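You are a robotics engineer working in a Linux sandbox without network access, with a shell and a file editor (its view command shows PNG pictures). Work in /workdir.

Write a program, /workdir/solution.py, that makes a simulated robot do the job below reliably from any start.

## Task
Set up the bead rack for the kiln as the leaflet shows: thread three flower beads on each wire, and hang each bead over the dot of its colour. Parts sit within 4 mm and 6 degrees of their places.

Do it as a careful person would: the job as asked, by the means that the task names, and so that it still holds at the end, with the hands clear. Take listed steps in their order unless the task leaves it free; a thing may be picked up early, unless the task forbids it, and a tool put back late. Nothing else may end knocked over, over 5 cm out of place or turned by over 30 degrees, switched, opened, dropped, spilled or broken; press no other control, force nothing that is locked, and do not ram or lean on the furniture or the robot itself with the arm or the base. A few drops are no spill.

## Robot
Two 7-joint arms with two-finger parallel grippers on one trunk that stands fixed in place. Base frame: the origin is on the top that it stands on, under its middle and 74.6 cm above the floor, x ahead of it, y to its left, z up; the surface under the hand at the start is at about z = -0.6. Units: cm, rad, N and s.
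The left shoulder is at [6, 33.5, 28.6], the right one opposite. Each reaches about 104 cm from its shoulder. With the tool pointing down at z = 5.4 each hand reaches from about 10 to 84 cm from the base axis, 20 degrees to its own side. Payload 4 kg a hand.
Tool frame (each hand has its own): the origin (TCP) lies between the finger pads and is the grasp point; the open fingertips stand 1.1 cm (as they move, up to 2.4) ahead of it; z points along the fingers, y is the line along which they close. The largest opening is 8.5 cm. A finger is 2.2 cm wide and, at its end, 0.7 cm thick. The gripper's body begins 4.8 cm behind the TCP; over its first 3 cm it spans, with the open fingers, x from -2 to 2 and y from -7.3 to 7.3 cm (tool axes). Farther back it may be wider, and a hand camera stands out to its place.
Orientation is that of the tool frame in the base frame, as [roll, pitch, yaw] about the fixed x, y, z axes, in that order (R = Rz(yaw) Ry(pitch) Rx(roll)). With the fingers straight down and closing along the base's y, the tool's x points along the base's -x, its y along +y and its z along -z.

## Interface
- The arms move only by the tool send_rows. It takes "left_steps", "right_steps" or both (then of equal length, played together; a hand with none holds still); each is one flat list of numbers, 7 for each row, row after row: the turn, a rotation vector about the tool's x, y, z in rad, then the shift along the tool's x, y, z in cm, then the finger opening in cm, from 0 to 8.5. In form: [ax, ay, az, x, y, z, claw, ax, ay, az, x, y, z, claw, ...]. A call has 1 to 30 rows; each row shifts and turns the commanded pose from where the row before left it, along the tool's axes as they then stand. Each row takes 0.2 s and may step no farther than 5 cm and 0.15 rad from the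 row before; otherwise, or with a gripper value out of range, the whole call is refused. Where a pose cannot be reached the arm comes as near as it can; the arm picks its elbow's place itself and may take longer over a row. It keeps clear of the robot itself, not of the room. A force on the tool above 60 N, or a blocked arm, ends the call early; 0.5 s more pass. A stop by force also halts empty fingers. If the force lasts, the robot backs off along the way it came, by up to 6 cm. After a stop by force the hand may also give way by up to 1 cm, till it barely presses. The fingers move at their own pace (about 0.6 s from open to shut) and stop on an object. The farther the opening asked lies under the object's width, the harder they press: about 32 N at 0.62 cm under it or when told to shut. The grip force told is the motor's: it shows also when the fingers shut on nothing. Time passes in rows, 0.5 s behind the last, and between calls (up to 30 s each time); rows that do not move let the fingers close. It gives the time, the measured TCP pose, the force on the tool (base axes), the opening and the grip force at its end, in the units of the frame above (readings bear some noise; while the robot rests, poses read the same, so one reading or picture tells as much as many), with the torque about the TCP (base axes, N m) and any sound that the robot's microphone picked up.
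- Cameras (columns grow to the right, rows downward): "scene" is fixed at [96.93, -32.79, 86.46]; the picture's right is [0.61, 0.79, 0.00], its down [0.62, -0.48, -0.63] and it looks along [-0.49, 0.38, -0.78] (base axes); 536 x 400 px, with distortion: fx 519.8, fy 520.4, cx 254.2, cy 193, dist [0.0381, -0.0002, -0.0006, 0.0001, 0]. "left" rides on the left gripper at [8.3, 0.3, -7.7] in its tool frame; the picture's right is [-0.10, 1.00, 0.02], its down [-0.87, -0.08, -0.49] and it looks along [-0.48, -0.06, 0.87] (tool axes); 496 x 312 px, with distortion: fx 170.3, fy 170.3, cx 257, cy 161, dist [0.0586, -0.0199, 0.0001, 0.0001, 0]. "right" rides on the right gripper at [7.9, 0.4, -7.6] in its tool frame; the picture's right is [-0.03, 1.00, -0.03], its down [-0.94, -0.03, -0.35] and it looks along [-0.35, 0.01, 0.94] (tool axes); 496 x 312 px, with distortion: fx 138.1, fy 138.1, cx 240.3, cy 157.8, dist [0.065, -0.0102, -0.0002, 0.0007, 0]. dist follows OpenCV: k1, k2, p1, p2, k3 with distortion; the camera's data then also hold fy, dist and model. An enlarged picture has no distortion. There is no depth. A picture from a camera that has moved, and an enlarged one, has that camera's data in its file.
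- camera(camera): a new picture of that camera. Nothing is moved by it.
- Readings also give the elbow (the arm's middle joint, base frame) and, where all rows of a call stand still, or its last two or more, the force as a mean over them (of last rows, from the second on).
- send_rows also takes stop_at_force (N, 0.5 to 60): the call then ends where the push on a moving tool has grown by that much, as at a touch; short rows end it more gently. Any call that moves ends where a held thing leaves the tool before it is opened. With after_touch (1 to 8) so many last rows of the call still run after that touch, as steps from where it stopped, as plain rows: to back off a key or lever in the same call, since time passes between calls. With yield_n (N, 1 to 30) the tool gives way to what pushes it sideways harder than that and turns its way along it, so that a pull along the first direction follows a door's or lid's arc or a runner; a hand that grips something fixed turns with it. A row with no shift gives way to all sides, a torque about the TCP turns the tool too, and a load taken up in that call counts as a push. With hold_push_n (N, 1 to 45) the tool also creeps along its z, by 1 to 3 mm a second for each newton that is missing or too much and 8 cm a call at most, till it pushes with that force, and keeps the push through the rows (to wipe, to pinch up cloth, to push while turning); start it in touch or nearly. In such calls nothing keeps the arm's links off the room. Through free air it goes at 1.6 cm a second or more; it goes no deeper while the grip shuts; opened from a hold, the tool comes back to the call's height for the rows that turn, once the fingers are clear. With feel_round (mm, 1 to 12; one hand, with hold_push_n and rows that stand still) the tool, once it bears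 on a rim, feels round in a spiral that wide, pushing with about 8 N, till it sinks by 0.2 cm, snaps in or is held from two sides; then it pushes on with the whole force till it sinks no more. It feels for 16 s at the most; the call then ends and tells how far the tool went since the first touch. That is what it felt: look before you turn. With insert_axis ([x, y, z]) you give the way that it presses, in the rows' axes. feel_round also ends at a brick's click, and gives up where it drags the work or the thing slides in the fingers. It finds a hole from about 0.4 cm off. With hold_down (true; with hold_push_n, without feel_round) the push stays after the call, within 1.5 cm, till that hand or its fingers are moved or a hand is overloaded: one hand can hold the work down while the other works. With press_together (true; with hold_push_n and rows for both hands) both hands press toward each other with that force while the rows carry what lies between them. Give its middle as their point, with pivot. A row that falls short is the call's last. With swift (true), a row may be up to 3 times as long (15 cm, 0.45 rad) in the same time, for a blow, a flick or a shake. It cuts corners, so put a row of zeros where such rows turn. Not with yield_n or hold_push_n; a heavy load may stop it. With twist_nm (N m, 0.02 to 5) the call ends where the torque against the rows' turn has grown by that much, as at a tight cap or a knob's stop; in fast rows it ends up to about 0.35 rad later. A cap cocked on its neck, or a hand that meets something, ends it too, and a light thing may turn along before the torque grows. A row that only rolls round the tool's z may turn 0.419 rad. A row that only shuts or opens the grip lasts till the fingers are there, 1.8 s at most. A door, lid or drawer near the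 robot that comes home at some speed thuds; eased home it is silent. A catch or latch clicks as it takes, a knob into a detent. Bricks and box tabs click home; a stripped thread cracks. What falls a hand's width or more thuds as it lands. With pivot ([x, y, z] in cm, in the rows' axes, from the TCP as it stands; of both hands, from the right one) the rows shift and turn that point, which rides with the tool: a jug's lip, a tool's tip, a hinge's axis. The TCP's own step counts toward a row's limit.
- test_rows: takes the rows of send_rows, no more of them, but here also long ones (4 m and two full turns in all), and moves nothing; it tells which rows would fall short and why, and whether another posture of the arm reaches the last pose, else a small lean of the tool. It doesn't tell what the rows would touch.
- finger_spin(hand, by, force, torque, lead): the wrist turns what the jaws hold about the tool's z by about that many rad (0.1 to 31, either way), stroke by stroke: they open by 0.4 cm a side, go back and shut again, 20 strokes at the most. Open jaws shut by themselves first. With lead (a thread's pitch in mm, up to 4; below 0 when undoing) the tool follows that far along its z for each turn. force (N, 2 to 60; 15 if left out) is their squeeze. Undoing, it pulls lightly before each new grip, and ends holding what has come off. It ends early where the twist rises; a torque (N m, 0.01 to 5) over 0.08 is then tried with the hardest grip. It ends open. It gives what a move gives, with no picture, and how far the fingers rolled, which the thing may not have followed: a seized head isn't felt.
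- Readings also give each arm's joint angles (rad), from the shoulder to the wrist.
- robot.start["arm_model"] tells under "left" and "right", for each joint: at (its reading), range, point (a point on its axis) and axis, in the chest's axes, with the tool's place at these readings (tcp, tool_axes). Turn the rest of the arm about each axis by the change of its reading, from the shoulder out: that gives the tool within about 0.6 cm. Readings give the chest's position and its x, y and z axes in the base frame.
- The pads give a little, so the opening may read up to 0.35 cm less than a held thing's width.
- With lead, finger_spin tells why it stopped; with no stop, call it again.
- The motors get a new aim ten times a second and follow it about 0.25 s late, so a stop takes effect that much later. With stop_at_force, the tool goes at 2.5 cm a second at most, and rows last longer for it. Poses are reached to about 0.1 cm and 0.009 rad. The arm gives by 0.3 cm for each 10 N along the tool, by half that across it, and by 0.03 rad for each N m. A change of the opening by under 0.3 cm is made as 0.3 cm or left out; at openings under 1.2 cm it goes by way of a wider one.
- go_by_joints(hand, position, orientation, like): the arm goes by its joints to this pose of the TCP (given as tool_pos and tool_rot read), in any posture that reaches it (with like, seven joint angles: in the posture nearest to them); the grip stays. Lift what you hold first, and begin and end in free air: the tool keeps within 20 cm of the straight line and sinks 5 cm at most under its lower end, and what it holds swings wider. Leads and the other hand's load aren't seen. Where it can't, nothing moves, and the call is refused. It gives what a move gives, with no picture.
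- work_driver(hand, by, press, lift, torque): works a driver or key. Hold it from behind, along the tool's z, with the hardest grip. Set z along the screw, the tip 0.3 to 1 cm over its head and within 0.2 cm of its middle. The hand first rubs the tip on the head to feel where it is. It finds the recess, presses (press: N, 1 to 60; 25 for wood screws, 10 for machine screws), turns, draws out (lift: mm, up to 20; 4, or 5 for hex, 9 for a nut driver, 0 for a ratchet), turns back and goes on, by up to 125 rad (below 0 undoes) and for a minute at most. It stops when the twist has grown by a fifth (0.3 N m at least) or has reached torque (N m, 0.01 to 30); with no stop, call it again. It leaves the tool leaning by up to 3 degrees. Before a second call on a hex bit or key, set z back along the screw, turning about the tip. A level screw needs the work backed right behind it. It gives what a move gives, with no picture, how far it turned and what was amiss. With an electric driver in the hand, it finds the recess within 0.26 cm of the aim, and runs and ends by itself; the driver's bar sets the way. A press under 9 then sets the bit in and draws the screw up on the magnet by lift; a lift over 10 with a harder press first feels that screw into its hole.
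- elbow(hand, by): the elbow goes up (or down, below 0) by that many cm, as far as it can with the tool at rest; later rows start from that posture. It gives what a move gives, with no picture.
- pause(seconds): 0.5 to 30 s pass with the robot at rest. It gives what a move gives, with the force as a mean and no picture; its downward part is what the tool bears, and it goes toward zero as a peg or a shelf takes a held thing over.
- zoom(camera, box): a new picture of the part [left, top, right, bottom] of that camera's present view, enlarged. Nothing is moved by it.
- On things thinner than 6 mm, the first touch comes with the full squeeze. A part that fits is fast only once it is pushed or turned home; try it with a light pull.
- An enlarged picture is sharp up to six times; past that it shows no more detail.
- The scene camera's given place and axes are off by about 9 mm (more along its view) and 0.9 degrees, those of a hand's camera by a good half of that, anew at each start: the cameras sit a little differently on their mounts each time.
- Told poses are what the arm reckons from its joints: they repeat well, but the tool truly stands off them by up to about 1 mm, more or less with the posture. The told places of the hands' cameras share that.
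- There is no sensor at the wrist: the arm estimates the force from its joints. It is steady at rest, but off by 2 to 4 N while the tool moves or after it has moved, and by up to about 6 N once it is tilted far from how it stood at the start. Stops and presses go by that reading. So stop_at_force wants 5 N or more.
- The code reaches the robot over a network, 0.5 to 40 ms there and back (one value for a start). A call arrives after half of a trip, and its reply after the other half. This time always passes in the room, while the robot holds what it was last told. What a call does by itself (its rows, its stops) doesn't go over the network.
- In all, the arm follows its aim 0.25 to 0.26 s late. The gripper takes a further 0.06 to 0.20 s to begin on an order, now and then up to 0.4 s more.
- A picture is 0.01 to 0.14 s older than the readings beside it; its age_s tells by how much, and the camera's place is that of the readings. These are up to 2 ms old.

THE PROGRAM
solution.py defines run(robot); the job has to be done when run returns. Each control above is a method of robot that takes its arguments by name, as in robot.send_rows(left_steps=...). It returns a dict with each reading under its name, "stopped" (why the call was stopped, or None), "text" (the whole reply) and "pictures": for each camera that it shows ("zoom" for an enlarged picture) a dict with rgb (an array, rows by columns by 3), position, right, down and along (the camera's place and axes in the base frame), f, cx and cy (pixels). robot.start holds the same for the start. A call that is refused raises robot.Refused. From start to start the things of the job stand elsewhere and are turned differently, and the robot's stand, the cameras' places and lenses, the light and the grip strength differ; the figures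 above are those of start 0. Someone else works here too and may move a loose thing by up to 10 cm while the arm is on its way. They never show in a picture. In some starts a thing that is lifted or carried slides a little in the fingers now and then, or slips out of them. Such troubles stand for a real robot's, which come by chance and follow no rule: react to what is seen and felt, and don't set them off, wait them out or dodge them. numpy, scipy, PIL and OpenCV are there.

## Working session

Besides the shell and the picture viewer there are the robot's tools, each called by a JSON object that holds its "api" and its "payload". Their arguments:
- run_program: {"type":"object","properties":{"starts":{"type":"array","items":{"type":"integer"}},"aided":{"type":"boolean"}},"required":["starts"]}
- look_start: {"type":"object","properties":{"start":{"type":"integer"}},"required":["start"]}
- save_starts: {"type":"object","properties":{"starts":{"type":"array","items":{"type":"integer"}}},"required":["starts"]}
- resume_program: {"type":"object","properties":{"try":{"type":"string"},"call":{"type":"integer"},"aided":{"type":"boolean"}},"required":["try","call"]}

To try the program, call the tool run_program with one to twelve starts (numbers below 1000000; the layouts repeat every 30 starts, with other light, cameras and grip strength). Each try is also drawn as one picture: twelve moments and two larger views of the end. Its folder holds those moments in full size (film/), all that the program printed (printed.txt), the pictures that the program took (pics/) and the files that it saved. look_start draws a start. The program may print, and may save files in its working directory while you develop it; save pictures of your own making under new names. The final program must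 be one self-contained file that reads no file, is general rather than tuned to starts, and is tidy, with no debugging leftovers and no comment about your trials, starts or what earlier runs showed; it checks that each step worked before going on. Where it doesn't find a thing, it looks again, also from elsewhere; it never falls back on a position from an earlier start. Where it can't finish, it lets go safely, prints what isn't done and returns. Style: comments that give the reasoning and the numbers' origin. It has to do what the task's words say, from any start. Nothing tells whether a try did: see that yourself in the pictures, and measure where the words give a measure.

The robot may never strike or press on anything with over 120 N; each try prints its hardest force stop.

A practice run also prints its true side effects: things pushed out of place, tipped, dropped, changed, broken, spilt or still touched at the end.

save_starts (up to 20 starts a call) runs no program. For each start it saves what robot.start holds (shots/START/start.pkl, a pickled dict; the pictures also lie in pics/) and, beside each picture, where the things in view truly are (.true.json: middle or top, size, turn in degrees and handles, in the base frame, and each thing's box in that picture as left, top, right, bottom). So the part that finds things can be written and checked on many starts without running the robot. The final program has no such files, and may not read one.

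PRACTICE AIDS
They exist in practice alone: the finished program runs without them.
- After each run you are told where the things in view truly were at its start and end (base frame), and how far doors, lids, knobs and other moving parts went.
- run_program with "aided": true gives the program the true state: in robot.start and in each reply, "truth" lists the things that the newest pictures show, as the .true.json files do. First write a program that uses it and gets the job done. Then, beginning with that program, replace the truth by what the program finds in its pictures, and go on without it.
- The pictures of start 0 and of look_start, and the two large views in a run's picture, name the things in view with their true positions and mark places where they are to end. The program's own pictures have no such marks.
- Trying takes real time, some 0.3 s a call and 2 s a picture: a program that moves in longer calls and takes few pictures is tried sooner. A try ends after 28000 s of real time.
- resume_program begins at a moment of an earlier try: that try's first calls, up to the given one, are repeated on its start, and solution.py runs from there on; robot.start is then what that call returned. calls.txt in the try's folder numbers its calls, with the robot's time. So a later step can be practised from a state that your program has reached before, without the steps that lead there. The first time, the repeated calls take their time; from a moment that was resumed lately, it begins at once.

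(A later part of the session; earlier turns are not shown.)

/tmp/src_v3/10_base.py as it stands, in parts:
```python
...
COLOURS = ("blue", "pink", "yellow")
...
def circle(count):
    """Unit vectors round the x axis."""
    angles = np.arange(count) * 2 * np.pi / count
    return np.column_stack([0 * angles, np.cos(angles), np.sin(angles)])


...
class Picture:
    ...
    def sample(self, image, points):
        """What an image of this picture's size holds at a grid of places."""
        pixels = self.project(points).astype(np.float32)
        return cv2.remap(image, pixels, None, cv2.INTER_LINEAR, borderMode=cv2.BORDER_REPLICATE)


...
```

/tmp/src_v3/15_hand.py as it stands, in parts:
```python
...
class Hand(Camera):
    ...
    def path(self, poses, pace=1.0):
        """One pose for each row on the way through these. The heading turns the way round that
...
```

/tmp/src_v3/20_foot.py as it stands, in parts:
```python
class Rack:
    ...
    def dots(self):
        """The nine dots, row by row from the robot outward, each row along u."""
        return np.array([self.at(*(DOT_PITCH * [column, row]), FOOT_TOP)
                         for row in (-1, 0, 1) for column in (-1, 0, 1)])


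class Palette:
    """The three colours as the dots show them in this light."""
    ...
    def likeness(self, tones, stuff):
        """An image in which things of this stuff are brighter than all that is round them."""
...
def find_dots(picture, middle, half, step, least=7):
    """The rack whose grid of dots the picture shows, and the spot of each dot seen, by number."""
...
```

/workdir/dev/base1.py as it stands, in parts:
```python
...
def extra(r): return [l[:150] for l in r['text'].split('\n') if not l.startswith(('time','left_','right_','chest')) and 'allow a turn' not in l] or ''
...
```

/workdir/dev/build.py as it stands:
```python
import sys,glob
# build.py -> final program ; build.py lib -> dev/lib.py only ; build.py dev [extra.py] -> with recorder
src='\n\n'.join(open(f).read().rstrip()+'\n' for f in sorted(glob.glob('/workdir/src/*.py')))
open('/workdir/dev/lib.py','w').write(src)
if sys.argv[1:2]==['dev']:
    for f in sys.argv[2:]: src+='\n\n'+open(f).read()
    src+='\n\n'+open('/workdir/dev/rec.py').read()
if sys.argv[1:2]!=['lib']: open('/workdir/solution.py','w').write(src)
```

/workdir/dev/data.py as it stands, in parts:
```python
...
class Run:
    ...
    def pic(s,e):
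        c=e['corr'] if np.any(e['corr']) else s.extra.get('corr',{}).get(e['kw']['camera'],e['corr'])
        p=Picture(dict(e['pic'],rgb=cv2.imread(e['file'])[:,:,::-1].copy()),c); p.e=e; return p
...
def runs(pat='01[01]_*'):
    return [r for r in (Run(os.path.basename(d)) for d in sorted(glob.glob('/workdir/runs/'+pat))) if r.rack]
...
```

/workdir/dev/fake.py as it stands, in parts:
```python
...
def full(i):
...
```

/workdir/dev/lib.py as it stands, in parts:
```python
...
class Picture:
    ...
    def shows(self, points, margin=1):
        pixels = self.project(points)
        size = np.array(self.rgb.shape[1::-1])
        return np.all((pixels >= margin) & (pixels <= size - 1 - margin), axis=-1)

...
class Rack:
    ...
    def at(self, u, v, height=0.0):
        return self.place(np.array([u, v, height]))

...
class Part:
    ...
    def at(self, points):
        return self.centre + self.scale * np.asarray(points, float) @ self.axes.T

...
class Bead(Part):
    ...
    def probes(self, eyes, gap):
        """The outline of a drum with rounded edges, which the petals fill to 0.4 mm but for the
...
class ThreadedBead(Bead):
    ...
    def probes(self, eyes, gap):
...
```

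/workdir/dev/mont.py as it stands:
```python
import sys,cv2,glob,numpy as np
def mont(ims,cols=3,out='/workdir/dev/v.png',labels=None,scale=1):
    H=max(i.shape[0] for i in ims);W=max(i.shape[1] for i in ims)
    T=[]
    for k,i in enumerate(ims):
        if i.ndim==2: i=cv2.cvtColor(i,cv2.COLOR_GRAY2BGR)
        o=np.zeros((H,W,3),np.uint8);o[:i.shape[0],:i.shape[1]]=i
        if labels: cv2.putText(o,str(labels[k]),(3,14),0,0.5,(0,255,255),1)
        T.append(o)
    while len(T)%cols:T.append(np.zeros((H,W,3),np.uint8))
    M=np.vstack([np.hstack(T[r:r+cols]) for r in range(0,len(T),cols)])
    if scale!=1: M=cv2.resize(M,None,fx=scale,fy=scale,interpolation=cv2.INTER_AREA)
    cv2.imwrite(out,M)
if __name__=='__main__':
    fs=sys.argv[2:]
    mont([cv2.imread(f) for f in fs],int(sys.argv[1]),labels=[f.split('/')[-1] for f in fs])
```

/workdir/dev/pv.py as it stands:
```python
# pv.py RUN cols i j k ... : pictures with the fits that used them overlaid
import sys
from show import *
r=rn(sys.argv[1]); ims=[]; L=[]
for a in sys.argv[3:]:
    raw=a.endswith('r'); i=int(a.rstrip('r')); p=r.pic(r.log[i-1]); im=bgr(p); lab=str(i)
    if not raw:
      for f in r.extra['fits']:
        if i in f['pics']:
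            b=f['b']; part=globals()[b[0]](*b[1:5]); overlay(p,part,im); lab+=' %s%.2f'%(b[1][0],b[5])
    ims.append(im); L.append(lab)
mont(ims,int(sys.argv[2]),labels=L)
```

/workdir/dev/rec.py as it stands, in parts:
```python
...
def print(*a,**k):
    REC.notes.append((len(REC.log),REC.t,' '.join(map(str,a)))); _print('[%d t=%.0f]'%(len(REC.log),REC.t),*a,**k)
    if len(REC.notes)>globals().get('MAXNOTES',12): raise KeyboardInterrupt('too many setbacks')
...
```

```bash
cd /workdir && python3 dev/show.py 60 418 512 | grep -v "look>go" | cut -c1-150 | head -90
```

```text
020_start60 rack (array([47.48,  8.18,  0.5 ]), np.float64(1.601), np.float64(0.928))
419 406.9 r take_bead>take>approach>go>follow n7 [48.43 -9.37  6.46] o3.51 F[-0.  2. -2.]
420 406.9 r take_bead>take>look
      fit Bead yellow [48.34 -9.28  1.15] -> [48.25 -9.25  1.15] ax [0. 0. 1.] m0.67 [420]
421 407.6 r take_bead>take>settle>follow n1 [48.18 -9.29  5.46] o3.51 F[ 1.  0. -0.]
422 409.2 r take_bead>take>feel n5 [48.24 -9.18  3.02] o3.51 F[ 0.  1. -1.]
423 410.3 r take_bead>take>grip n1 [48.24 -9.17  3.05] o2.59 F[ 0.  1. -0.]
425 413.2 r thread>go>follow n12 [57.04 10.29 25.61] o2.59 F[-0.  1. -0.]
426 413.2 r thread>look
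      fit Tip steel [56.84 17.67 12.75] -> [56.84 17.8  12.41] ax [ 0.01 -0.49  0.87] m0.99 [426]
      fit Bead yellow [56.99 11.24 23.96] -> [56.99 11.14 23.9 ] ax [ 0.01 -0.5   0.87] m0.60 [426]
427 414.2 r thread>settle>follow n1 [56.94 11.54 23.48] o2.59 F[ 0.  1. -0.]
428 417.8 r thread>feel n15 [56.96 14.35 18.43] o2.59 F[ 1.  0. -1.]
429 418.7 r thread>grip n1 [56.95 14.36 18.48] o3.75 F[-1.  0.  0.]
430 419.6 r thread>move_by>follow n2 [56.89 10.33 25.3 ] o3.75 F[-0.  1. -1.]
431 419.6 l thread>expect_bead>look
      fit Bead yellow [56.86 17.   13.89] -> [56.81 16.8  13.77] ax [ 0.01 -0.42  0.91] m0.82 [431]
433 423.0 r hang_wire>go>park>follow n14 [ 43.94 -39.94  30.87] o3.75 F[2. 0. 0.]
435 426.0 l hang_wire>go>follow n12 [47.4  11.14 12.52] o0.32 F[-1. -2.  1.]
436 426.0 l hang_wire>check_foot>look
437 426.0 l hang_wire>check_foot>look
438 426.0 r hang_wire>check_foot>look
439 426.8 l hang_wire>settle>follow n1 [47.36 11.22 10.53] o0.32 F[-0. -0.  1.]
440 428.5 l hang_wire>feel n6 [47.32 11.15  8.97] o0.32 F[ 0. -2.  1.]
441 429.9 l hang_wire>release>grip n1 [47.32 11.15  8.98] o1.40 F[ 0. -2.  2.]
442 430.6 l hang_wire>release>move_by>follow n1 [47.33 11.19 12.55] o1.40 F[-1. -0.  1.]
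445 432.4 l space_row>measure_row>look>look
      fit Wire steel [47.48  8.18  7.17] -> [47.38  8.11  7.17] ax [ 0.03 -1.    0.  ] m0.79 [445]
      fit ThreadedBead blue [47.38  8.11  6.98] -> [47.3   8.07  6.98] ax [ 0.03 -1.    0.  ] m1.00 [445]
      fit ThreadedBead pink [47.38  8.11  6.98] -> [47.33  9.42  6.98] ax [ 0.03 -1.    0.  ] m0.97 [445]
      fit ThreadedBead yellow [47.38  8.11  6.98] -> [47.19  6.69  6.98] ax [ 0.03 -1.    0.  ] m0.82 [445]
447 434.4 l space_row>slide>go>follow n6 [47.32  5.72 11.4 ] o3.27 F[-1. -1.  2.]
448 435.1 l space_row>slide>settle>follow n1 [47.34  5.91 11.24] o3.27 F[ 0. -1.  1.]
449 436.6 l space_row>slide>feel n5 [47.34  5.9   8.79] o3.27 F[-0. -1.  2.]
450 437.8 l space_row>slide>grip n1 [47.34  5.91  8.78] o2.57 F[-1. -1.  2.]
451 438.5 l space_row>slide>move_by>follow n1 [47.32  5.9   8.97] o2.57 F[-1. -1.  1.]
452 440.0 l space_row>slide>feel n5 [47.41  3.82  8.98] o2.57 F[-1.  1.  1.]
453 440.7 l space_row>slide>move_by>follow n1 [47.4   3.83  8.88] o2.57 F[-0.  0.  1.]
454 441.6 l space_row>slide>grip n1 [47.39  3.83  8.87] o3.24 F[-0.  0.  1.]
455 442.3 l space_row>slide>move_by>follow n1 [47.41  3.86 12.45] o3.24 F[-1. -2.  1.]
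458 444.1 l space_row>measure_row>look>look
      fit Wire steel [47.48  8.18  7.17] -> [47.35  8.13  7.17] ax [ 0.02 -1.    0.  ] m0.74 [458]
      fit ThreadedBead blue [47.35  8.13  6.98] -> [47.21  8.05  6.98] ax [ 0.02 -1.    0.  ] m1.00 [458]
      fit ThreadedBead pink [47.35  8.13  6.98] -> [47.2   9.44  6.98] ax [ 0.02 -1.    0.  ] m0.98 [458]
      fit ThreadedBead yellow [47.35  8.13  6.98] -> [47.49  4.8   6.98] ax [ 0.02 -1.    0.  ] m0.51 [458]
461 445.5 l space_row>measure_row>look>look
      fit Wire steel [47.48  8.18  7.17] -> [47.44  8.13  7.17] ax [ 0.03 -1.    0.  ] m0.72 [461]
      fit ThreadedBead blue [47.44  8.13  6.98] -> [47.25  8.    6.98] ax [ 0.03 -1.    0.  ] m0.91 [461]
      fit ThreadedBead pink [47.44  8.13  6.98] -> [47.19  9.43  6.98] ax [ 0.03 -1.    0.  ] m0.89 [461]
      fit ThreadedBead yellow [47.44  8.13  6.98] -> [47.25  4.69  6.98] ax [ 0.03 -1.    0.  ] m0.71 [461]
463 447.4 l space_row>slide>go>follow n6 [47.21 10.26 11.33] o3.24 F[-1. -0.  1.]
464 449.1 l space_row>slide>feel n6 [47.31 10.3   8.79] o3.24 F[-2.  0.  1.]
465 450.7 l space_row>slide>grip n1 [47.31 10.3   8.77] o2.67 F[-2.  0.  1.]
466 451.4 l space_row>slide>move_by>follow n1 [47.31 10.28  9.01] o2.67 F[-2.  0.  0.]
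467 452.9 l space_row>slide>feel n5 [47.25 12.27  9.05] o2.67 F[-2. -2.  1.]
468 453.6 l space_row>slide>move_by>follow n1 [47.23 12.27  8.93] o2.67 F[-1. -1.  1.]
469 455.0 l space_row>slide>grip n1 [47.23 12.27  8.93] o3.32 F[-1. -1.  1.]
470 455.7 l space_row>slide>move_by>follow n1 [47.21 12.29 12.45] o3.32 F[-0. -2.  0.]
473 457.5 l space_row>measure_row>look>look
      fit Wire steel [47.48  8.18  7.17] -> [47.35  8.1   7.17] ax [ 0.02 -1.    0.  ] m0.71 [473]
      fit ThreadedBead blue [47.35  8.1   6.98] -> [47.25  8.05  6.98] ax [ 0.02 -1.    0.  ] m1.00 [473]
      fit ThreadedBead pink [47.35  8.1   6.98] -> [47.25 11.37  6.98] ax [ 0.02 -1.    0.  ] m0.89 [473]
      fit ThreadedBead yellow [47.35  8.1   6.98] -> [47.3   4.78  6.98] ax [ 0.02 -1.    0.  ] m0.67 [473]
475 459.3 l space_row>slide>go>follow n6 [47.3  11.31 11.28] o3.32 F[-1. -1.  1.]
476 460.8 l space_row>slide>feel n5 [47.19 11.39  8.71] o3.32 F[-1. -1.  0.]
477 462.4 l space_row>slide>grip n1 [47.19 11.38  8.72] o2.67 F[-1. -1.  0.]
478 463.1 l space_row>slide>move_by>follow n1 [47.23 11.37  8.96] o2.67 F[-1. -0. -1.]
479 464.3 l space_row>slide>feel n3 [47.23 12.44  9.  ] o2.67 F[-1. -2.  1.]
480 465.0 l space_row>slide>move_by>follow n1 [47.22 12.43  8.86] o2.67 F[-1. -1.  0.]
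481 465.9 l space_row>slide>grip n1 [47.22 12.43  8.86] o3.32 F[-1. -1.  1.]
482 466.6 l space_row>slide>move_by>follow n1 [47.21 12.44 12.38] o3.32 F[-2. -1.  1.]
485 468.3 l space_row>measure_row>look>look
      fit Wire steel [47.48  8.18  7.17] -> [47.31  8.13  7.17] ax [ 0.03 -1.    0.  ] m0.72 [485]
      fit ThreadedBead blue [47.31  8.13  6.98] -> [47.2   8.07  6.98] ax [ 0.03 -1.    0.  ] m1.00 [485]
      fit ThreadedBead pink [47.31  8.13  6.98] -> [47.11 12.46  6.98] ax [ 0.03 -1.    0.  ] m0.81 [485]
      fit ThreadedBead yellow [47.31  8.13  6.98] -> [47.61  4.78  6.98] ax [ 0.03 -1.    0.  ] m0.54 [485]
488 469.8 l space_row>measure_row>look>look
      fit Wire steel [47.48  8.18  7.17] -> [47.32  8.13  7.17] ax [ 0.03 -1.    0.  ] m0.68 [488]
      fit ThreadedBead blue [47.32  8.13  6.98] -> [47.35  8.11  6.98] ax [ 0.03 -1.    0.  ] m0.98 [488]
      fit ThreadedBead pink [47.32  8.13  6.98] -> [47.14 12.38  6.98] ax [ 0.03 -1.    0.  ] m0.94 [488]
      fit ThreadedBead yellow [47.32  8.13  6.98] -> [47.38  4.59  6.98] ax [ 0.03 -1.    0.  ] m0.59 [488]
491 471.7 l space_row>measure_row>look>look
      fit Wire steel [47.48  8.18  7.17] -> [47.36  8.14  7.17] ax [ 0.04 -1.    0.  ] m0.71 [491]
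      fit ThreadedBead blue [47.36  8.14  6.98] -> [47.13  8.    6.98] ax [ 0.04 -1.    0.  ] m0.89 [491]
      fit ThreadedBead pink [47.36  8.14  6.98] -> [47.07 12.49  6.98] ax [ 0.04 -1.    0.  ] m0.71 [491]
      fit ThreadedBead yellow [47.36  8.14  6.98] -> [47.18  4.67  6.98] ax [ 0.04 -1.    0.  ] m0.74 [491]
493 473.5 l space_row>slide>go>follow n6 [47.28  4.68 11.33] o3.32 F[-0. -1.  2.]
494 475.2 l space_row>slide>feel n6 [47.28  4.65  8.83] o3.32 F[-1. -0.  1.]
495 476.9 l space_row>slide>grip n1 [47.28  4.65  8.82] o2.59 F[-1. -0.  1.]
496 477.6 l space_row>slide>move_by>follow n1 [47.36  4.57  9.02] o2.59 F[-1.  0.  1.]
```

```bash
cd /workdir && python3 dev/pv.py 60 3 458r 458 485r 509r 420r 426r; python3 - <<'EOF'
import pickle
for s in (60,68,61,65):
    P=pickle.load(open('/workdir/runs/020_start%d/log.pkl'%s,'rb')); print(P['extra']['pal'])
EOF
cat src/20_foot.py
```

```text
{'pattern': [['pink', 'yellow', 'blue'], ['yellow', 'blue', 'pink'], ['blue', 'pink', 'yellow']], 'grey': array([0.14379707, 0.14571376], dtype=float32), 'tints': {'blue': array([-0.335191  , -0.15910783], dtype=float32), 'pink': array([ 0.3070141 , -0.00188764], dtype=float32), 'yellow': array([0.15786228, 0.26979285], dtype=float32)}}
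{'pattern': [['pink', 'yellow', 'blue'], ['yellow', 'blue', 'pink'], ['blue', 'pink', 'yellow']], 'grey': array([ 0.07753491, -0.0522406 ], dtype=float32), 'tints': {'blue': array([-0.27772403, -0.1712633 ], dtype=float32), 'pink': array([0.27455956, 0.01797588], dtype=float32), 'yellow': array([0.10415772, 0.2639942 ], dtype=float32)}}
{'pattern': [['pink', 'yellow', 'blue'], ['yellow', 'blue', 'pink'], ['blue', 'pink', 'yellow']], 'grey': array([0.03557784, 0.07352749], dtype=float32), 'tints': {'blue': array([-0.3451444 , -0.21349166], dtype=float32), 'pink': array([0.34424096, 0.01075241], dtype=float32), 'yellow': array([0.12544453, 0.34447277], dtype=float32)}}
{'pattern': [['pink', 'yellow', 'blue'], ['yellow', 'blue', 'pink'], ['blue', 'pink', 'yellow']], 'grey': array([0.15856874, 0.11299819], dtype=float32), 'tints': {'blue': array([-0.29138732, -0.18275145], dtype=float32), 'pink': array([0.29432395, 0.0207934 ], dtype=float32), 'yellow': array([0.10102308, 0.27957517], dtype=float32)}}
class Rack:
    """The rack's axes and scale. The origin is on the board's top under the foot's middle."""

    def __init__(self, origin, angle, scale):
        self.origin, self.angle, self.scale = np.array(origin, float), angle, scale
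        self.u, self.v = level(angle), level(angle - np.pi / 2)
        self.top = self.at(0, 0, FOOT_TOP)

    def moved(self, middle, angle):
        return Rack([*middle[:2], self.origin[2]], angle, self.scale)

    def place(self, points):
        """The base-frame places of full-size rack coordinates."""
        return self.origin + self.scale * (points @ np.array([self.u, self.v, UP]))

    def at(self, u, v, height=0.0):
        return self.place(np.array([u, v, height]))

    def local(self, points):
        return (points - self.origin) @ np.column_stack([self.u, self.v, UP]) / self.scale

    def dots(self):
        """The nine dots, row by row from the robot outward, each row along u."""
        return np.array([self.at(*(DOT_PITCH * [column, row]), FOOT_TOP)
                         for row in (-1, 0, 1) for column in (-1, 0, 1)])


class Palette:
    """The three colours as the dots show them in this light."""

    def __init__(self, dot_hues):
        # Blue is the least red of the three, and yellow is far yellower than pink.
        redness, yellowness = dot_hues.T
        middle = (yellowness.max() + np.median(yellowness)) / 2
        names = np.where(redness < (redness.min() + np.median(redness)) / 2, "blue",
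                         np.where(yellowness > middle, "yellow", "pink"))
        self.pattern = names.reshape(3, 3).tolist()
        hues = {name: np.median(dot_hues[names == name], axis=0) for name in COLOURS}
        # The mix of the three that has the hue of white flecks and of steel.
        self.grey = np.float32(0.42 * hues["blue"] + 0.33 * hues["pink"] + 0.25 * hues["yellow"])
        self.tints = {name: self.tint(hue) for name, hue in hues.items()}

    def tint(self, hue):
        """Hue counted from grey. Shade and grain change yellowness 2.5 times as much as redness."""
        return np.float32(hue - self.grey) * np.float32([1, 0.4])

    def unlike(self, tones, colour):
        """How far hues lie from a bead's: under 1 on the bead, mostly over 1.3 on wood.
        Beads are a trace less red than their dots, and at least 0.6 times as strong in colour."""
        own = self.tints[colour]
        tint, way = self.tint(tones[..., 1:]), unit(own - np.float32([0.035, 0]))
        pale = np.maximum(0.6 * np.linalg.norm(own) - tint @ way, 0)
        return np.hypot(tint @ np.float32([-way[1], way[0]]), pale) / 0.06

    def likeness(self, tones, stuff):
        """An image in which things of this stuff are brighter than all that is round them."""
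        if stuff == "wood":     # a plate's top has less shade than the board below
            return 6 * tones[..., 0]
        if stuff == "steel":    # dark and without colour
            return -1.5 * tones[..., 0] - 6 * np.linalg.norm(self.tint(tones[..., 1:]), axis=-1)
        # A bench can have a bead's very hue, but it is darker.
        return tones[..., 0] - 2 * np.tanh(self.unlike(tones, stuff) ** 2 / 2.5)


def round_spots(picture, middle, half, step):
    """The dot-sized round spots on the level plane through the middle, each as a row of
    x, y, its two pixel coordinates, redness and yellowness."""
    grid = sheet(middle, level(0), level(np.pi / 2), half, half, step)
    hue = blur(picture.sample(picture.tones, grid)[..., 1:].copy(), 0.04 / step + 0.5)
    # A median over 4 cm is the wood's hue, as a dot covers a tenth of that square.
    width = int(2 / step) * 2 + 1
    levels = np.clip(hue * 70 + 90, 0, 255).astype(np.uint8)
    wood = np.dstack([cv2.medianBlur(levels[..., i].copy(), width) for i in (0, 1)])
    contrast = np.linalg.norm(hue - (wood - np.float32(89.5)) / 70, axis=2)
    peak = cv2.dilate(blur(contrast, 0.15 / step), np.ones((width // 3, width // 3)))
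    # The palest dot, the pink one, stands out by 0.4; its edge is where half of that is left.
    mask = (contrast > peak / 2) & (peak > 0.17) & picture.shows(grid)
    count, labels, stats, _ = cv2.connectedComponentsWithStats(mask.astype(np.uint8))
    spots = []
    for label in range(1, count):
        if not 0.5 < stats[label, 4] * step ** 2 / (np.pi * DOT_RADIUS ** 2) < 1.5:
            continue
        inside = labels == label
        points = grid[inside]
        narrow, wide = np.sqrt(np.linalg.eigvalsh(np.cov(points[:, :2].T)))
        filled = len(points) * step ** 2 / (4 * np.pi * narrow * wide + 1e-9)
        if narrow > (0.9 - step) * wide and filled > 0.96 and picture.shows(points, 3).all():
            place = points.mean(0)
            spots.append([*place[:2], *picture.project(place), *np.median(hue[inside], axis=0)])
    return np.reshape(spots, (-1, 6))


def find_dots(picture, middle, half, step, least=7):
    """The rack whose grid of dots the picture shows, and the spot of each dot seen, by number."""
    spots = round_spots(picture, middle, half, step)
    seen = spots[:, 0] + 1j * spots[:, 1]       # as complex numbers, a product scales and turns
    pattern = Rack(np.zeros(3), 0, 1).dots() @ [1, 1j, 0]
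    best = None
    for first, second in zip(*np.nonzero(np.abs(np.abs(seen[:, None] - seen) - 4.5) < 0.7)):
        for anchor in pattern[[0, 1, 3, 4, 6, 7]]:
            factor = (seen[second] - seen[first]) / DOT_PITCH[0]
            gaps = np.abs((seen[first] + (pattern - anchor) * factor)[:, None] - seen)
            dots = np.flatnonzero(gaps.min(1) < 1.0)
            if len(dots) < least or factor.imag < 0:
                continue
            matches = gaps.argmin(1)[dots]
            terms = np.column_stack([pattern[dots], np.ones(len(dots))])
            fit = np.linalg.lstsq(terms, seen[matches], rcond=None)[0]
            # The two pitches differ, so the grid fits worse when turned by a right angle.
            merit = len(dots) - 10 * np.abs(terms @ fit - seen[matches]).mean()
            if best is None or merit > best[0]:
                best = merit, fit, dict(zip(dots, spots[matches]))
    if best is None:
        return None, {}
    _, (factor, centre), found = best
    origin = [centre.real, centre.imag, middle[2] - FOOT_TOP * abs(factor)]
    return Rack(origin, np.angle(factor), abs(factor)), found


def adjust(rack, sightings, heights):
    """Fits the rack and each camera's correction to the dots as seen in several pictures.

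    sightings: for each camera a list of (picture, spots by dot). heights: the foot's top as each
    hand felt it. An arm may be off by 1 mm, so each gets that much play in where it sees the foot.
    """
    sightings = {camera: [seen for seen in own if seen[1]] for camera, own in sightings.items()}
    cameras = list(sightings)
    top = np.mean(list(heights.values()))

    def rack_of(values):
        return Rack([*values[:2], top - FOOT_TOP * values[3]], *values[2:4])

    def misfit(values):
        dots, terms = rack_of(values).dots(), []
        for camera, own in zip(cameras, values[4:].reshape(-1, 8)):
            shifted = dots + [*own[6:], heights.get(camera, top) - top]
            for picture, spots in sightings[camera]:
                seen = np.array(list(spots.values()))[:, 2:4]
                miss = picture.correct(own[:6]).project(shifted[list(spots)]) - seen
                terms.append(miss.ravel() / picture.focal / 0.0015)     # good to 1.5 mrad
            terms.append(own / [0.7, 0.7, 0.7, 0.012, 0.012, 0.012, 0.05, 0.05])    # as specified
        return np.concatenate(terms)

    start = np.r_[rack.origin[:2], rack.angle, rack.scale, np.zeros(8 * len(cameras))]
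    values = least_squares(misfit, start, loss="soft_l1", x_scale="jac").x
    if np.percentile(np.abs(misfit(values)), 95) > 5:
        raise Setback("the foot did not stay in one place")
    for camera, own in zip(cameras, values[4:].reshape(-1, 8)):
        camera.correction = own[:6]
    return rack_of(values)
```

View /workdir/dev/v.png

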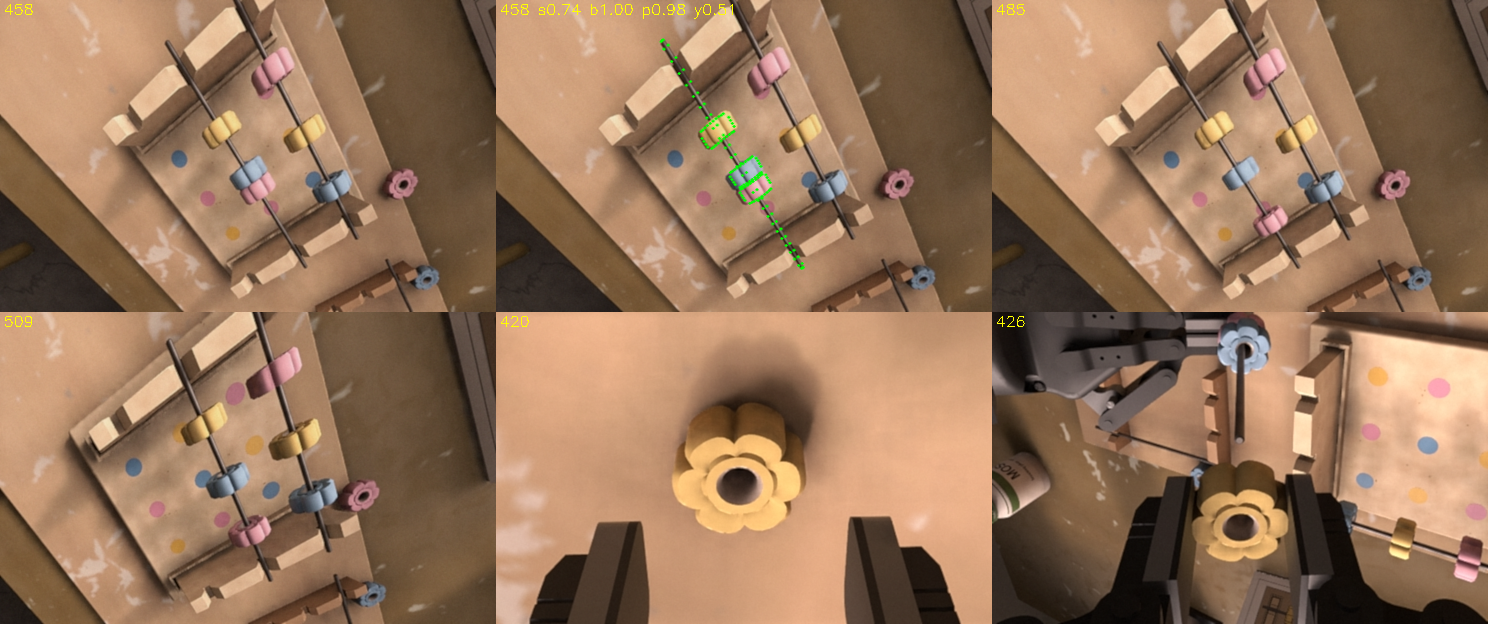

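```bash
cd /workdir && cat dev/data.py dev/show.py | head -90; ls dev runs | tr '\n' ' '
```

```text
import sys,pickle,glob,json,os,numpy as np,cv2
sys.path.insert(0,'/workdir/dev')
from lib import *
from mont import mont
class Run:
    def __init__(s,name):
        s.name=name; d=s.dir='/workdir/runs/'+name; P=pickle.load(open(d+'/log.pkl','rb')); s.start=P['start']; s.log=P['log']; s.extra=P['extra'] or {}
        s.rack=Rack(*s.extra['rack']) if 'rack' in s.extra else None
        fs=sorted(glob.glob(d+'/pics/*_zoom.png'),key=lambda f:int(os.path.basename(f).split('_')[0])); s.z=[e for e in s.log if e['call']=='zoom']
        for i,e in enumerate(s.log): e['i']=i+1
        for e,f in zip(s.z[::-1],fs[::-1]): e['file']=f
    def pic(s,e):
        c=e['corr'] if np.any(e['corr']) else s.extra.get('corr',{}).get(e['kw']['camera'],e['corr'])
        p=Picture(dict(e['pic'],rgb=cv2.imread(e['file'])[:,:,::-1].copy()),c); p.e=e; return p
    def tagged(s,tag): return [s.pic(e) for e in s.z if (e['tag']==tag if isinstance(e['tag'],str) else tag in e['tag']['name'])]
def runs(pat='01[01]_*'):
    return [r for r in (Run(os.path.basename(d)) for d in sorted(glob.glob('/workdir/runs/'+pat))) if r.rack]
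def bgr(p): return p.rgb[:,:,::-1].copy()

def palette(r):
    f=r.dir+'/pal.pkl'
    if not os.path.exists('/tmp/pal_'+r.name):
        top=r.rack.at(0,0,FOOT_TOP); H={}
        for p in r.tagged('cal')[:12]:
            for k,s in find_dots(p,top,12,0.05,5)[1].items(): H.setdefault(k,[]).append(s[4:])
        pickle.dump(np.array([np.median(H[k],0) for k in range(9)]),open('/tmp/pal_'+r.name,'wb'))
    return Palette(pickle.load(open('/tmp/pal_'+r.name,'rb')))
def facing(p,X,half=2.2,step=0.042):
    d=unit(X-p.eye); a=unit(np.cross(p.axes[:,1],d)); b=np.cross(d,a); return sheet(X,a,b,half,half,step)
def colour_of(pal,p,X):
    T=p.sample(p.tones,facing(p,X,0.9)); return min(COLOURS,key=lambda c:np.percentile(pal.unlike(T,c),30))
def overlay(p,part,im=None,col=(0,255,0),k=1):
    im=cv2.resize(bgr(p),None,fx=k,fy=k) if im is None else im
    a,b,w=part.probes(((p.eye-part.centre)@part.axes/part.scale)[None,None],0.001)
    for q in p.project(part.at(a.reshape(-1,3))): cv2.circle(im,tuple(np.clip(((q+.5)*k-.5)*16,-1e5,1e5).astype(int).tolist()),14,col,-1,cv2.LINE_AA,4)
    return im
def beadcases():
    for r in runs():
        pal=palette(r); ps=r.tagged('flower')
        for X in sorted({tuple(p.e['tag']['centre']) for p in ps}):
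            pp=[p for p in ps if tuple(p.e['tag']['centre'])==X]; yield r,pal,pp,pp[0].e['tag'],np.array(X),colour_of(pal,pp[0],np.array(X))
# show.py RUN [from] [to] : list calls ; 
import sys
from data import *
np.set_printoptions(precision=2,suppress=True,linewidth=200)
def rn(a):
    g=sorted(glob.glob('/workdir/runs/*'+('start'+a if a.isdigit() and len(a)!=3 or (a.isdigit() and a[0]!='0') else a+'*')))
    return Run(os.path.basename(g[-1]))
def line(e):
    kw=e['kw']; h='left' if 'left_steps' in kw or kw.get('hand')=='left' or kw.get('camera')=='left' else 'right'
    s='%d %.1f %s %s'%(e['i'],e['t'],h[0],'>'.join(x for x in e['stack'] if x not in('persist','send','call','make_row','string_row')))
    if e['call'] in('send_rows','go_by_joints','pause'):
        s+=' n%d'%(len(kw.get(h+'_steps',[]))//7)+' %s o%.2f F%s'%(np.array(e[h+'_tool_pos']),e[h+'_opening'],np.array(e[h+'_ft_force']).round(0))
        if e.get('stopped'): s+=' STOP '+str(e['stopped'])[:30]
    return s
if __name__=='__main__':
    r=rn(sys.argv[1]); a=int(sys.argv[2]) if len(sys.argv)>2 else 0; b=int(sys.argv[3]) if len(sys.argv)>3 else 10**6
    if a<0: a+=len(r.log)
    print(r.name,'rack',r.rack and (r.rack.origin,round(r.rack.angle,3),round(r.rack.scale,3)))
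    for e in r.log:
        if a<=e['i']<=b:
            if e['call']!='test_rows': print(line(e))
            for f in r.extra['fits']:
                if f['i']==e['i']: print('      fit',f['b'][0],f['b'][1],f['a'][3],'->',f['b'][3],'ax',f['b'][4][:,0],'m%.2f'%f['b'][5],f['pics'])
            for n in r.extra['notes']:
                if n[0]==e['i']: print('  ***',n[2])
dev: all.txt base0.py base1.py build.py cal.py collect.py data.py ed.py exp.py exp_elbow.py exp_full.py fake.py fix.pkl geo.py lay.py lib.py m.py margins.py meas.py mont.py mont0.png mont1.png moves.py opt.py ortho.py pv.py rec.py resume.py show.py state.py t.py t2.py t3.py tb.py v.png v2.png why.py  runs: 003_start5 004_start5 005_start4 006_start4 007_start4 008_start4 009_start4 010_start0 010_start2 010_start7 011_start12 011_start13 011_start16 011_start17 011_start18 011_start19 011_start22 011_start23 011_start25 011_start28 012_start4 013_start4 014_start0 014_start4 015_start4 016_start0 016_start4 017_start1 017_start10 017_start4 017_start9 018_start1 019_start15 019_start16 019_start18 019_start2 019_start20 019_start22 019_start23 019_start27 019_start3 019_start7 020_start60 020_start61 020_start65 020_start66 020_start67 020_start68 020_start70 020_start71 020_start72 020_start73 020_start74 020_start77 
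```

```bash
cd /workdir && python3 dev/build.py lib; python3 -c "import matplotlib; print(matplotlib.__version__)"; cat > dev/hues.py <<'EOF'
from data import *
np.set_printoptions(precision=2,suppress=True,linewidth=200)
import collections
def cal(r):
    f='/tmp/cal_'+r.name
    if not os.path.exists(f):
        H=collections.defaultdict(lambda:collections.defaultdict(list))
        for e in r.z:
            if 'sight_dots' in e['stack']:
                p=r.pic(e); c=e['kw']['camera']
                for k,s in find_dots(p,r.rack.top,12,0.05)[1].items():
                    H[c][r.extra['pal']['pattern'][k//3][k%3]].append(s[4:])
                    ring=r.rack.dots()[k]+1.5*np.roll(circle(24),2,1)
                    H[c]['wood'].append(np.median(p.sample(p.tones,ring[None])[0],0)[1:])
        pickle.dump({c:{k:np.median(v,0) for k,v in h.items()} for c,h in H.items()},open(f,'wb'))
    return pickle.load(open(f,'rb'))
if __name__=='__main__':
  for r in runs('020_*'):
    H=cal(r)
    for c in('left','right','scene'):
        if c in H: print(r.name[-2:],c[0],*[H[c].get(k) for k in('blue','pink','yellow','wood')])
EOF
cd dev; python3 hues.py
```

```text
60 l [-0.21 -0.26] [0.45 0.14] [0.3  0.85] [0.2  0.31]
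60 r [-0.18 -0.25] [0.46 0.14] [0.31 0.81] [0.21 0.3 ]
60 s [-0.14 -0.22] [0.43 0.13] [0.3  0.72] [0.21 0.3 ]
61 l [-0.32 -0.47] [0.37 0.09] [0.16 0.94] [0.08 0.26]
61 r [-0.3  -0.44] [0.39 0.12] [0.17 0.97] [0.09 0.29]
61 s [-0.32 -0.46] [0.35 0.08] [0.14 0.89] [0.07 0.26]
65 l [-0.15 -0.36] [0.44 0.15] [0.24 0.81] [0.18 0.29]
65 r [-0.12 -0.32] [0.47 0.18] [0.27 0.85] [0.21 0.33]
66 l [-0.22 -0.41] [0.45 0.09] [0.27 0.86] [0.18 0.28]
66 r [-0.32 -0.5 ] [0.38 0.01] [0.19 0.78] [0.11 0.2 ]
66 s [-0.3  -0.45] [0.41 0.05] [0.22 0.84] [0.14 0.24]
67 l [-0.22 -0.42] [0.49 0.04] [0.31 0.81] [0.21 0.23]
67 r [-0.34 -0.54] [ 0.39 -0.07] [0.21 0.72] [0.11 0.12]
67 s [-0.23 -0.44] [ 0.39 -0.04] [0.24 0.58] [0.15 0.16]
68 l [-0.23 -0.53] [ 0.33 -0.06] [0.16 0.62] [0.1  0.08]
68 r [-0.19 -0.46] [ 0.36 -0.  ] [0.19 0.63] [0.13 0.14]
68 s [-0.15 -0.41] [0.38 0.04] [0.22 0.65] [0.15 0.18]
70 l [-0.19 -0.42] [0.45 0.17] [0.23 0.96] [0.16 0.33]
70 r [-0.2  -0.41] [0.43 0.17] [0.22 0.96] [0.15 0.33]
70 s [-0.22 -0.43] [0.42 0.16] [0.21 0.96] [0.14 0.32]
71 l [-0.28 -0.47] [0.4  0.14] [0.17 1.07] [0.11 0.3 ]
71 r [-0.21 -0.39] [0.46 0.22] [0.24 1.15] [0.17 0.38]
71 s [-0.26 -0.45] [0.44 0.17] [0.2  1.19] [0.13 0.33]
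72 l [-0.28 -0.45] [0.35 0.1 ] [0.14 0.87] [0.07 0.26]
72 r [-0.18 -0.33] [0.44 0.21] [0.23 0.98] [0.17 0.38]
72 s [-0.25 -0.39] [0.37 0.13] [0.17 0.87] [0.1  0.29]
73 l [-0.37 -0.55] [ 0.37 -0.01] [0.17 0.84] [0.07 0.19]
73 r [-0.34 -0.48] [0.4  0.05] [0.2  0.91] [0.09 0.25]
73 s [-0.29 -0.42] [0.38 0.08] [0.2  0.83] [0.11 0.28]
74 l [-0.25 -0.45] [0.45 0.11] [0.23 0.99] [0.15 0.29]
74 r [-0.26 -0.48] [0.43 0.09] [0.21 0.99] [0.13 0.27]
74 s [-0.18 -0.38] [0.47 0.15] [0.27 0.96] [0.19 0.34]
77 l [-0.28 -0.41] [0.37 0.18] [0.14 1.01] [0.07 0.35]
77 r [-0.29 -0.39] [0.36 0.2 ] [0.13 1.04] [0.06 0.36]
77 s [-0.32 -0.4 ] [0.28 0.14] [0.07 0.83] [0.01 0.33]Traceback (most recent call last):
  File "<string>", line 1, in <module>
    import matplotlib; print(matplotlib.__version__)
    ^^^^^^^^^^^^^^^^^
ModuleNotFoundError: No module named 'matplotlib'
```

```bash
cd /workdir/dev && cat > samples.py <<'EOF'
from hues import *
import lib
out=[]
for r in runs('0[12][90]_*'):
    if r.name[:3] not in('019','020'): continue
    H=cal(r); cache={}
    for f in r.extra['fits']:
        b=f['b']
        if b[0] not in('Bead','ThreadedBead') or b[5]<0.5: continue
        if r.name=='019_start7' and f['i']>300: continue
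        part=getattr(lib,b[0])(*b[1:5])
        for i in f['pics']:
            if i not in cache: cache={i:r.pic(r.log[i-1])}
            p=cache[i]; a,o,w=part.probes(((p.eye-part.centre)@part.axes/part.scale)[None,None],0.15)
            A,O=part.at(a.reshape(1,-1,3)),part.at(o.reshape(1,-1,3))
            out.append(dict(run=r.name,i=i,kind=b[0],col=b[1],step=f['stack'][-1],m=b[5],cam=p.e['kw']['camera'],H=H[p.e['kw']['camera']],inn=p.sample(p.tones,A)[0],out=p.sample(p.tones,O)[0],w=(np.ones(A.shape[1])*w).ravel()*p.shows(O)[0],pal=r.extra['pal']))
pickle.dump(out,open('/tmp/samples.pkl','wb')); print(len(out))
EOF
time python3 samples.py; cat > scat.py <<'EOF'
from hues import *
S=pickle.load(open('/tmp/samples.pkl','rb'))
ims=[];L=[]
for n in sys.argv[1:]:
  for kind in('ThreadedBead','Bead'):
    im=np.full((420,380,3),255,np.uint8)
    def px(h): return np.clip(np.c_[(h[...,0].ravel()+.45)*400,420-(h[...,1].ravel()+.7)*220],0,[379,419]).astype(int)
    T=[s for s in S if s['run'].endswith('start'+n) and s['kind']==kind and s['step']!='thread' and s['step']!='expect_bead']
    for key in('out','inn'):
      for s in T:
        H=s['H']; g=.42*H['blue']+.33*H['pink']+.25*H['yellow']
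        q=px(s[key][:40]-g); im[q[:,1],q[:,0]]=(120,120,120) if key=='out' else dict(blue=(255,0,0),pink=(200,0,255),yellow=(0,190,0))[s['col']]
    for k,h in H.items(): cv2.circle(im,tuple(px(h-g)[0].tolist()),5,(0,0,0),2)
    ims.append(im); L.append(n+kind)
mont(ims,4,labels=L)
EOF
python3 scat.py 60 68 67 71
```

```text
2995
real	0m24.033s
user	0m21.844s
sys	0m1.297s
Traceback (most recent call last):
  File "/workdir/dev/scat.py", line 12, in <module>
    q=px(s[key][:40]-g); im[q[:,1],q[:,0]]=(120,120,120) if key=='out' else dict(blue=(255,0,0),pink=(200,0,255),yellow=(0,190,0))[s['col']]
         ~~~~~~~~~~~^~
ValueError: operands could not be broadcast together with shapes (28,3) (2,) 
```

View /workdir/dev/v.png

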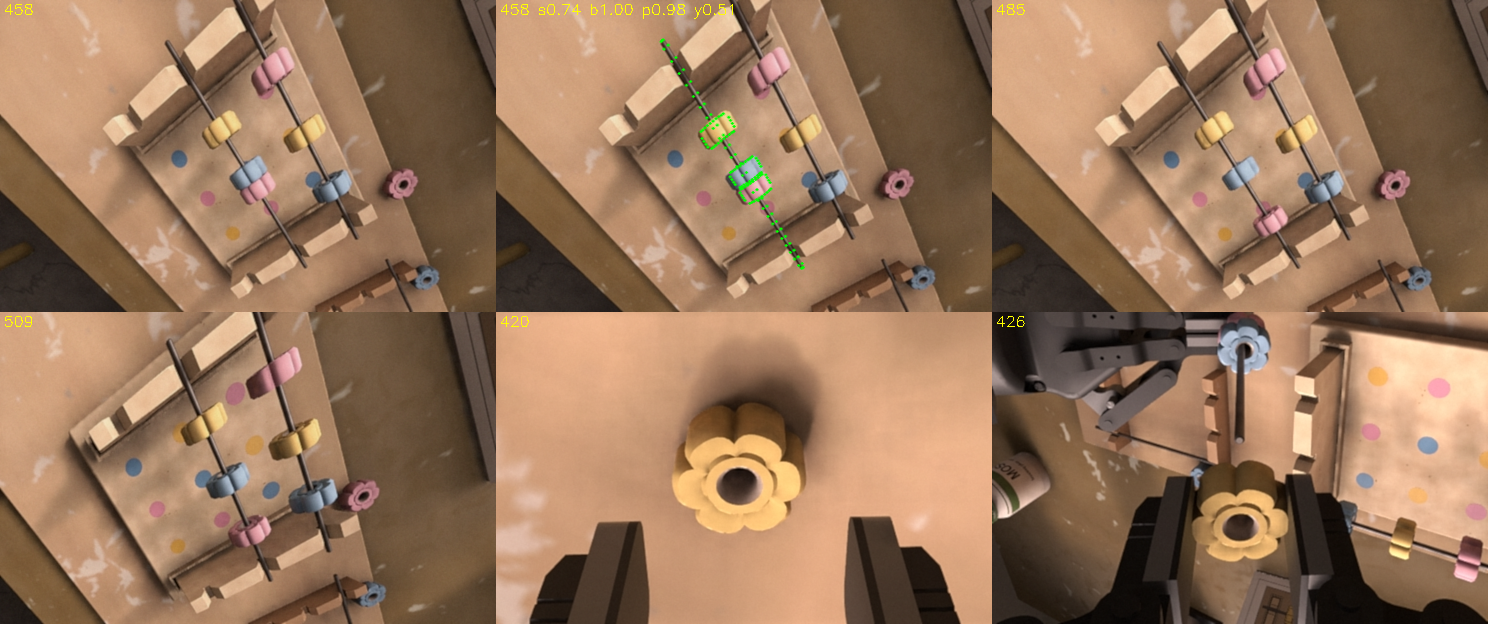

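```bash
cd /workdir/dev && sed -i 's/s\[key\]\[:40\]-g/s[key][:40,1:]-g/' scat.py && python3 scat.py 60 68 67 71
```

```text
(no output)
```

View /workdir/dev/v.png

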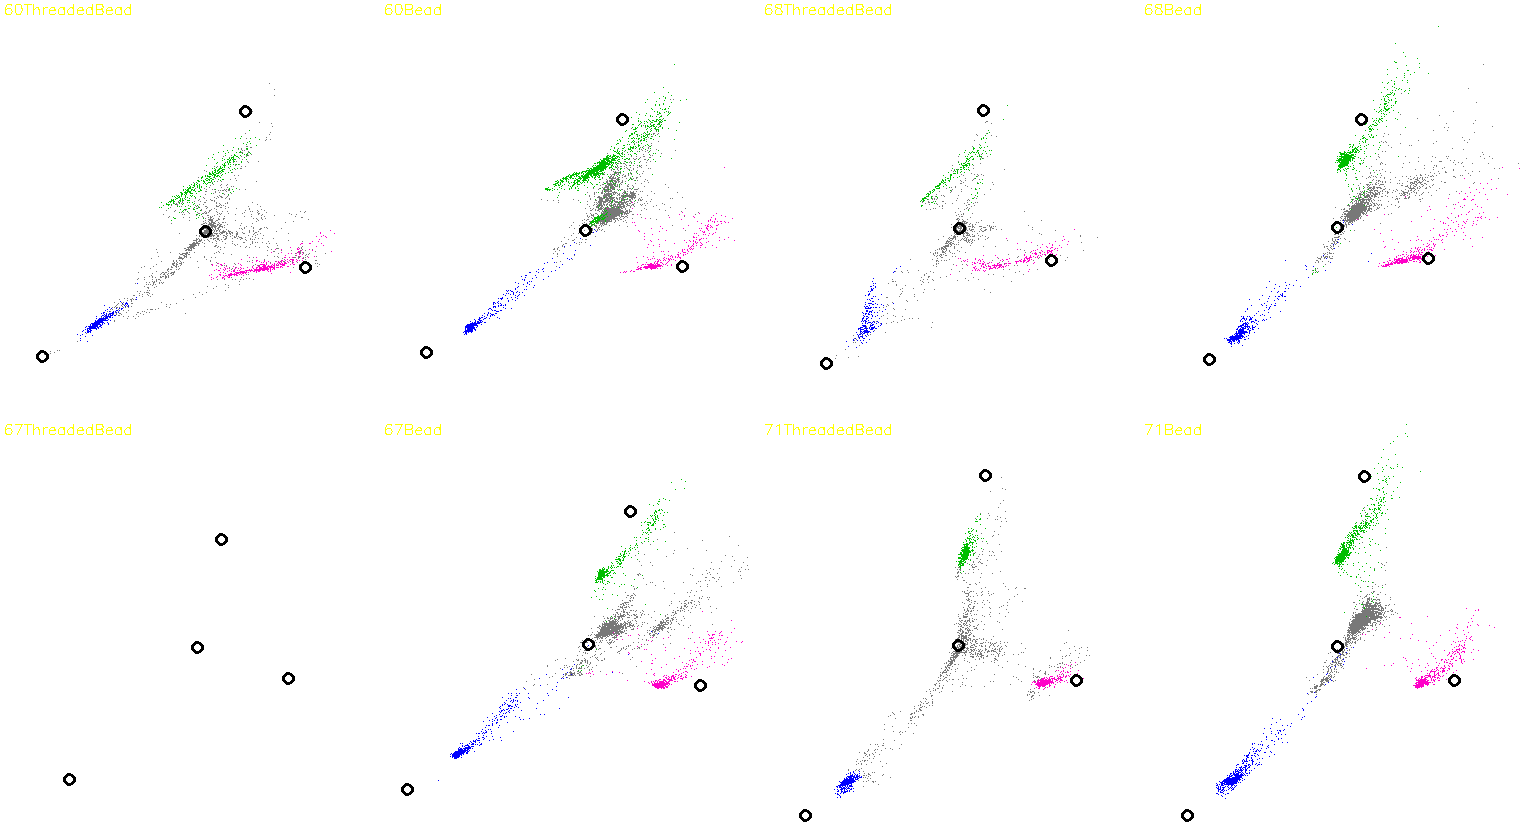

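```bash
cd /workdir/dev && cat > colfit.py <<'EOF'
from hues import *
from scipy.optimize import minimize
S=pickle.load(open('/tmp/samples.pkl','rb'))
def pack(T):
    n=72
    def pad(a): return np.concatenate([a,np.zeros((n-len(a),*a.shape[1:]))])
    g=np.array([.42*s['H']['blue']+.33*s['H']['pink']+.25*s['H']['yellow'] for s in T])
    I=np.array([pad(s['inn']) for s in T]); O=np.array([pad(s['out']) for s in T]); W=np.array([pad(s['w']) for s in T])
    I[...,1:]-=g[:,None]; O[...,1:]-=g[:,None]
    return I,O,W/W.sum(1,keepdims=True),{c:np.array([s['H'][c] for s in T])-g for c in COLOURS}
def old(s,c):
    pal=Palette.__new__(Palette); pal.__dict__=s['pal']
    return (np.tanh(2*(pal.likeness(s['inn'],c)-pal.likeness(s['out'],c)))*s['w']).sum()/s['w'].sum()
def new(P,c,x):
    I,O,W,D=P; d=np.array([np.cos(x[0]),np.sin(x[0])])
    L=lambda T: x[3]*T[...,0]+np.tanh((T[...,1:]@d/(D[c]@d)[:,None]-x[1])/x[2])
    return (np.tanh(2*(L(I)-L(O)))*W).sum(1)
q=lambda m:np.percentile(m,[0,1,5,25,50])
for c,a in(('yellow',2.6),('pink',-.45),('blue',3.5)):
    T=[s for s in S if s['col']==c and s['w'].sum()>10]; N=[s for s in S if s['col']!=c and s['kind']=='ThreadedBead']; P,PN=pack(T),pack(N)
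    print(c,'old',q([old(s,c) for s in T]),'others',np.percentile([old(s,c) for s in N],[50,95,100]))
    def loss(x):
        I,O,W,D=P; d=np.array([np.cos(x[0]),np.sin(x[0])]); f=lambda T,D:1/(1+np.exp(-2*(T[...,1:]@d/(D[c]@d)[:,None]-x[1])/x[2]))
        return np.mean(np.exp(3*((1-f(I,D)+f(O,D))*W).sum(1)))+np.mean(np.exp(3*(f(PN[0],PN[3])*PN[2]).sum(1)))
    x=minimize(lambda x:loss([*x,.15]),[a,.4],method='Nelder-Mead').x
    print('  dir',np.array([np.cos(x[0]),np.sin(x[0])]),'thr %.2f'%x[1],'dot',np.percentile(P[3][c]@[np.cos(x[0]),np.sin(x[0])],[0,50,100]))
    for w in(.12,.2,.3):
      for l in(.5,1): print('  w',w,'l',l,q(new(P,c,[*x,w,l])),'others',np.percentile(new(PN,c,[*x,w,l]),[50,95,100]))
EOF
python3 colfit.py
```

```text
yellow old [0.34 0.58 0.71 0.89 0.95] others [0.19 0.65 0.77]
  dir [-0.88  0.48] thr 0.48 dot [0.18 0.27 0.36]
  w 0.12 l 0.5 [0.19 0.7  0.82 0.94 0.97] others [0.18 0.47 0.56]
  w 0.12 l 1 [0.3  0.69 0.87 0.95 0.97] others [0.28 0.7  0.8 ]
  w 0.2 l 0.5 [0.21 0.73 0.82 0.94 0.97] others [0.17 0.48 0.65]
  w 0.2 l 1 [0.31 0.72 0.88 0.95 0.97] others [0.28 0.69 0.82]
  w 0.3 l 0.5 [0.23 0.71 0.81 0.94 0.97] others [0.14 0.52 0.71]
  w 0.3 l 1 [0.33 0.72 0.87 0.95 0.97] others [0.25 0.68 0.85]
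pink old [0.53 0.71 0.83 0.93 0.96] others [0.28 0.7  0.85]
  dir [ 0.83 -0.56] thr 0.41 dot [0.21 0.27 0.31]
  w 0.12 l 0.5 [0.48 0.76 0.8  0.94 0.97] others [0.18 0.48 0.61]
  w 0.12 l 1 [0.52 0.83 0.89 0.95 0.97] others [0.3  0.71 0.85]
  w 0.2 l 0.5 [0.49 0.74 0.81 0.95 0.97] others [0.19 0.5  0.62]
  w 0.2 l 1 [0.54 0.84 0.89 0.95 0.97] others [0.31 0.72 0.85]
  w 0.3 l 0.5 [0.51 0.7  0.81 0.95 0.97] others [0.21 0.52 0.69]
  w 0.3 l 1 [0.56 0.83 0.89 0.95 0.97] others [0.32 0.73 0.85]
blue old [0.66 0.76 0.83 0.92 0.95] others [0.32 0.75 0.85]
  dir [-1.   -0.07] thr 0.34 dot [0.31 0.37 0.44]
  w 0.12 l 0.5 [0.73 0.78 0.83 0.94 0.96] others [0.19 0.5  0.61]
  w 0.12 l 1 [0.67 0.78 0.89 0.94 0.96] others [0.32 0.75 0.85]
  w 0.2 l 0.5 [0.73 0.8  0.86 0.95 0.97] others [0.18 0.5  0.61]
  w 0.2 l 1 [0.65 0.8  0.9  0.94 0.97] others [0.31 0.75 0.85]
  w 0.3 l 0.5 [0.71 0.82 0.87 0.95 0.97] others [0.16 0.5  0.61]
  w 0.3 l 1 [0.62 0.82 0.9  0.95 0.97] others [0.29 0.74 0.85]
```

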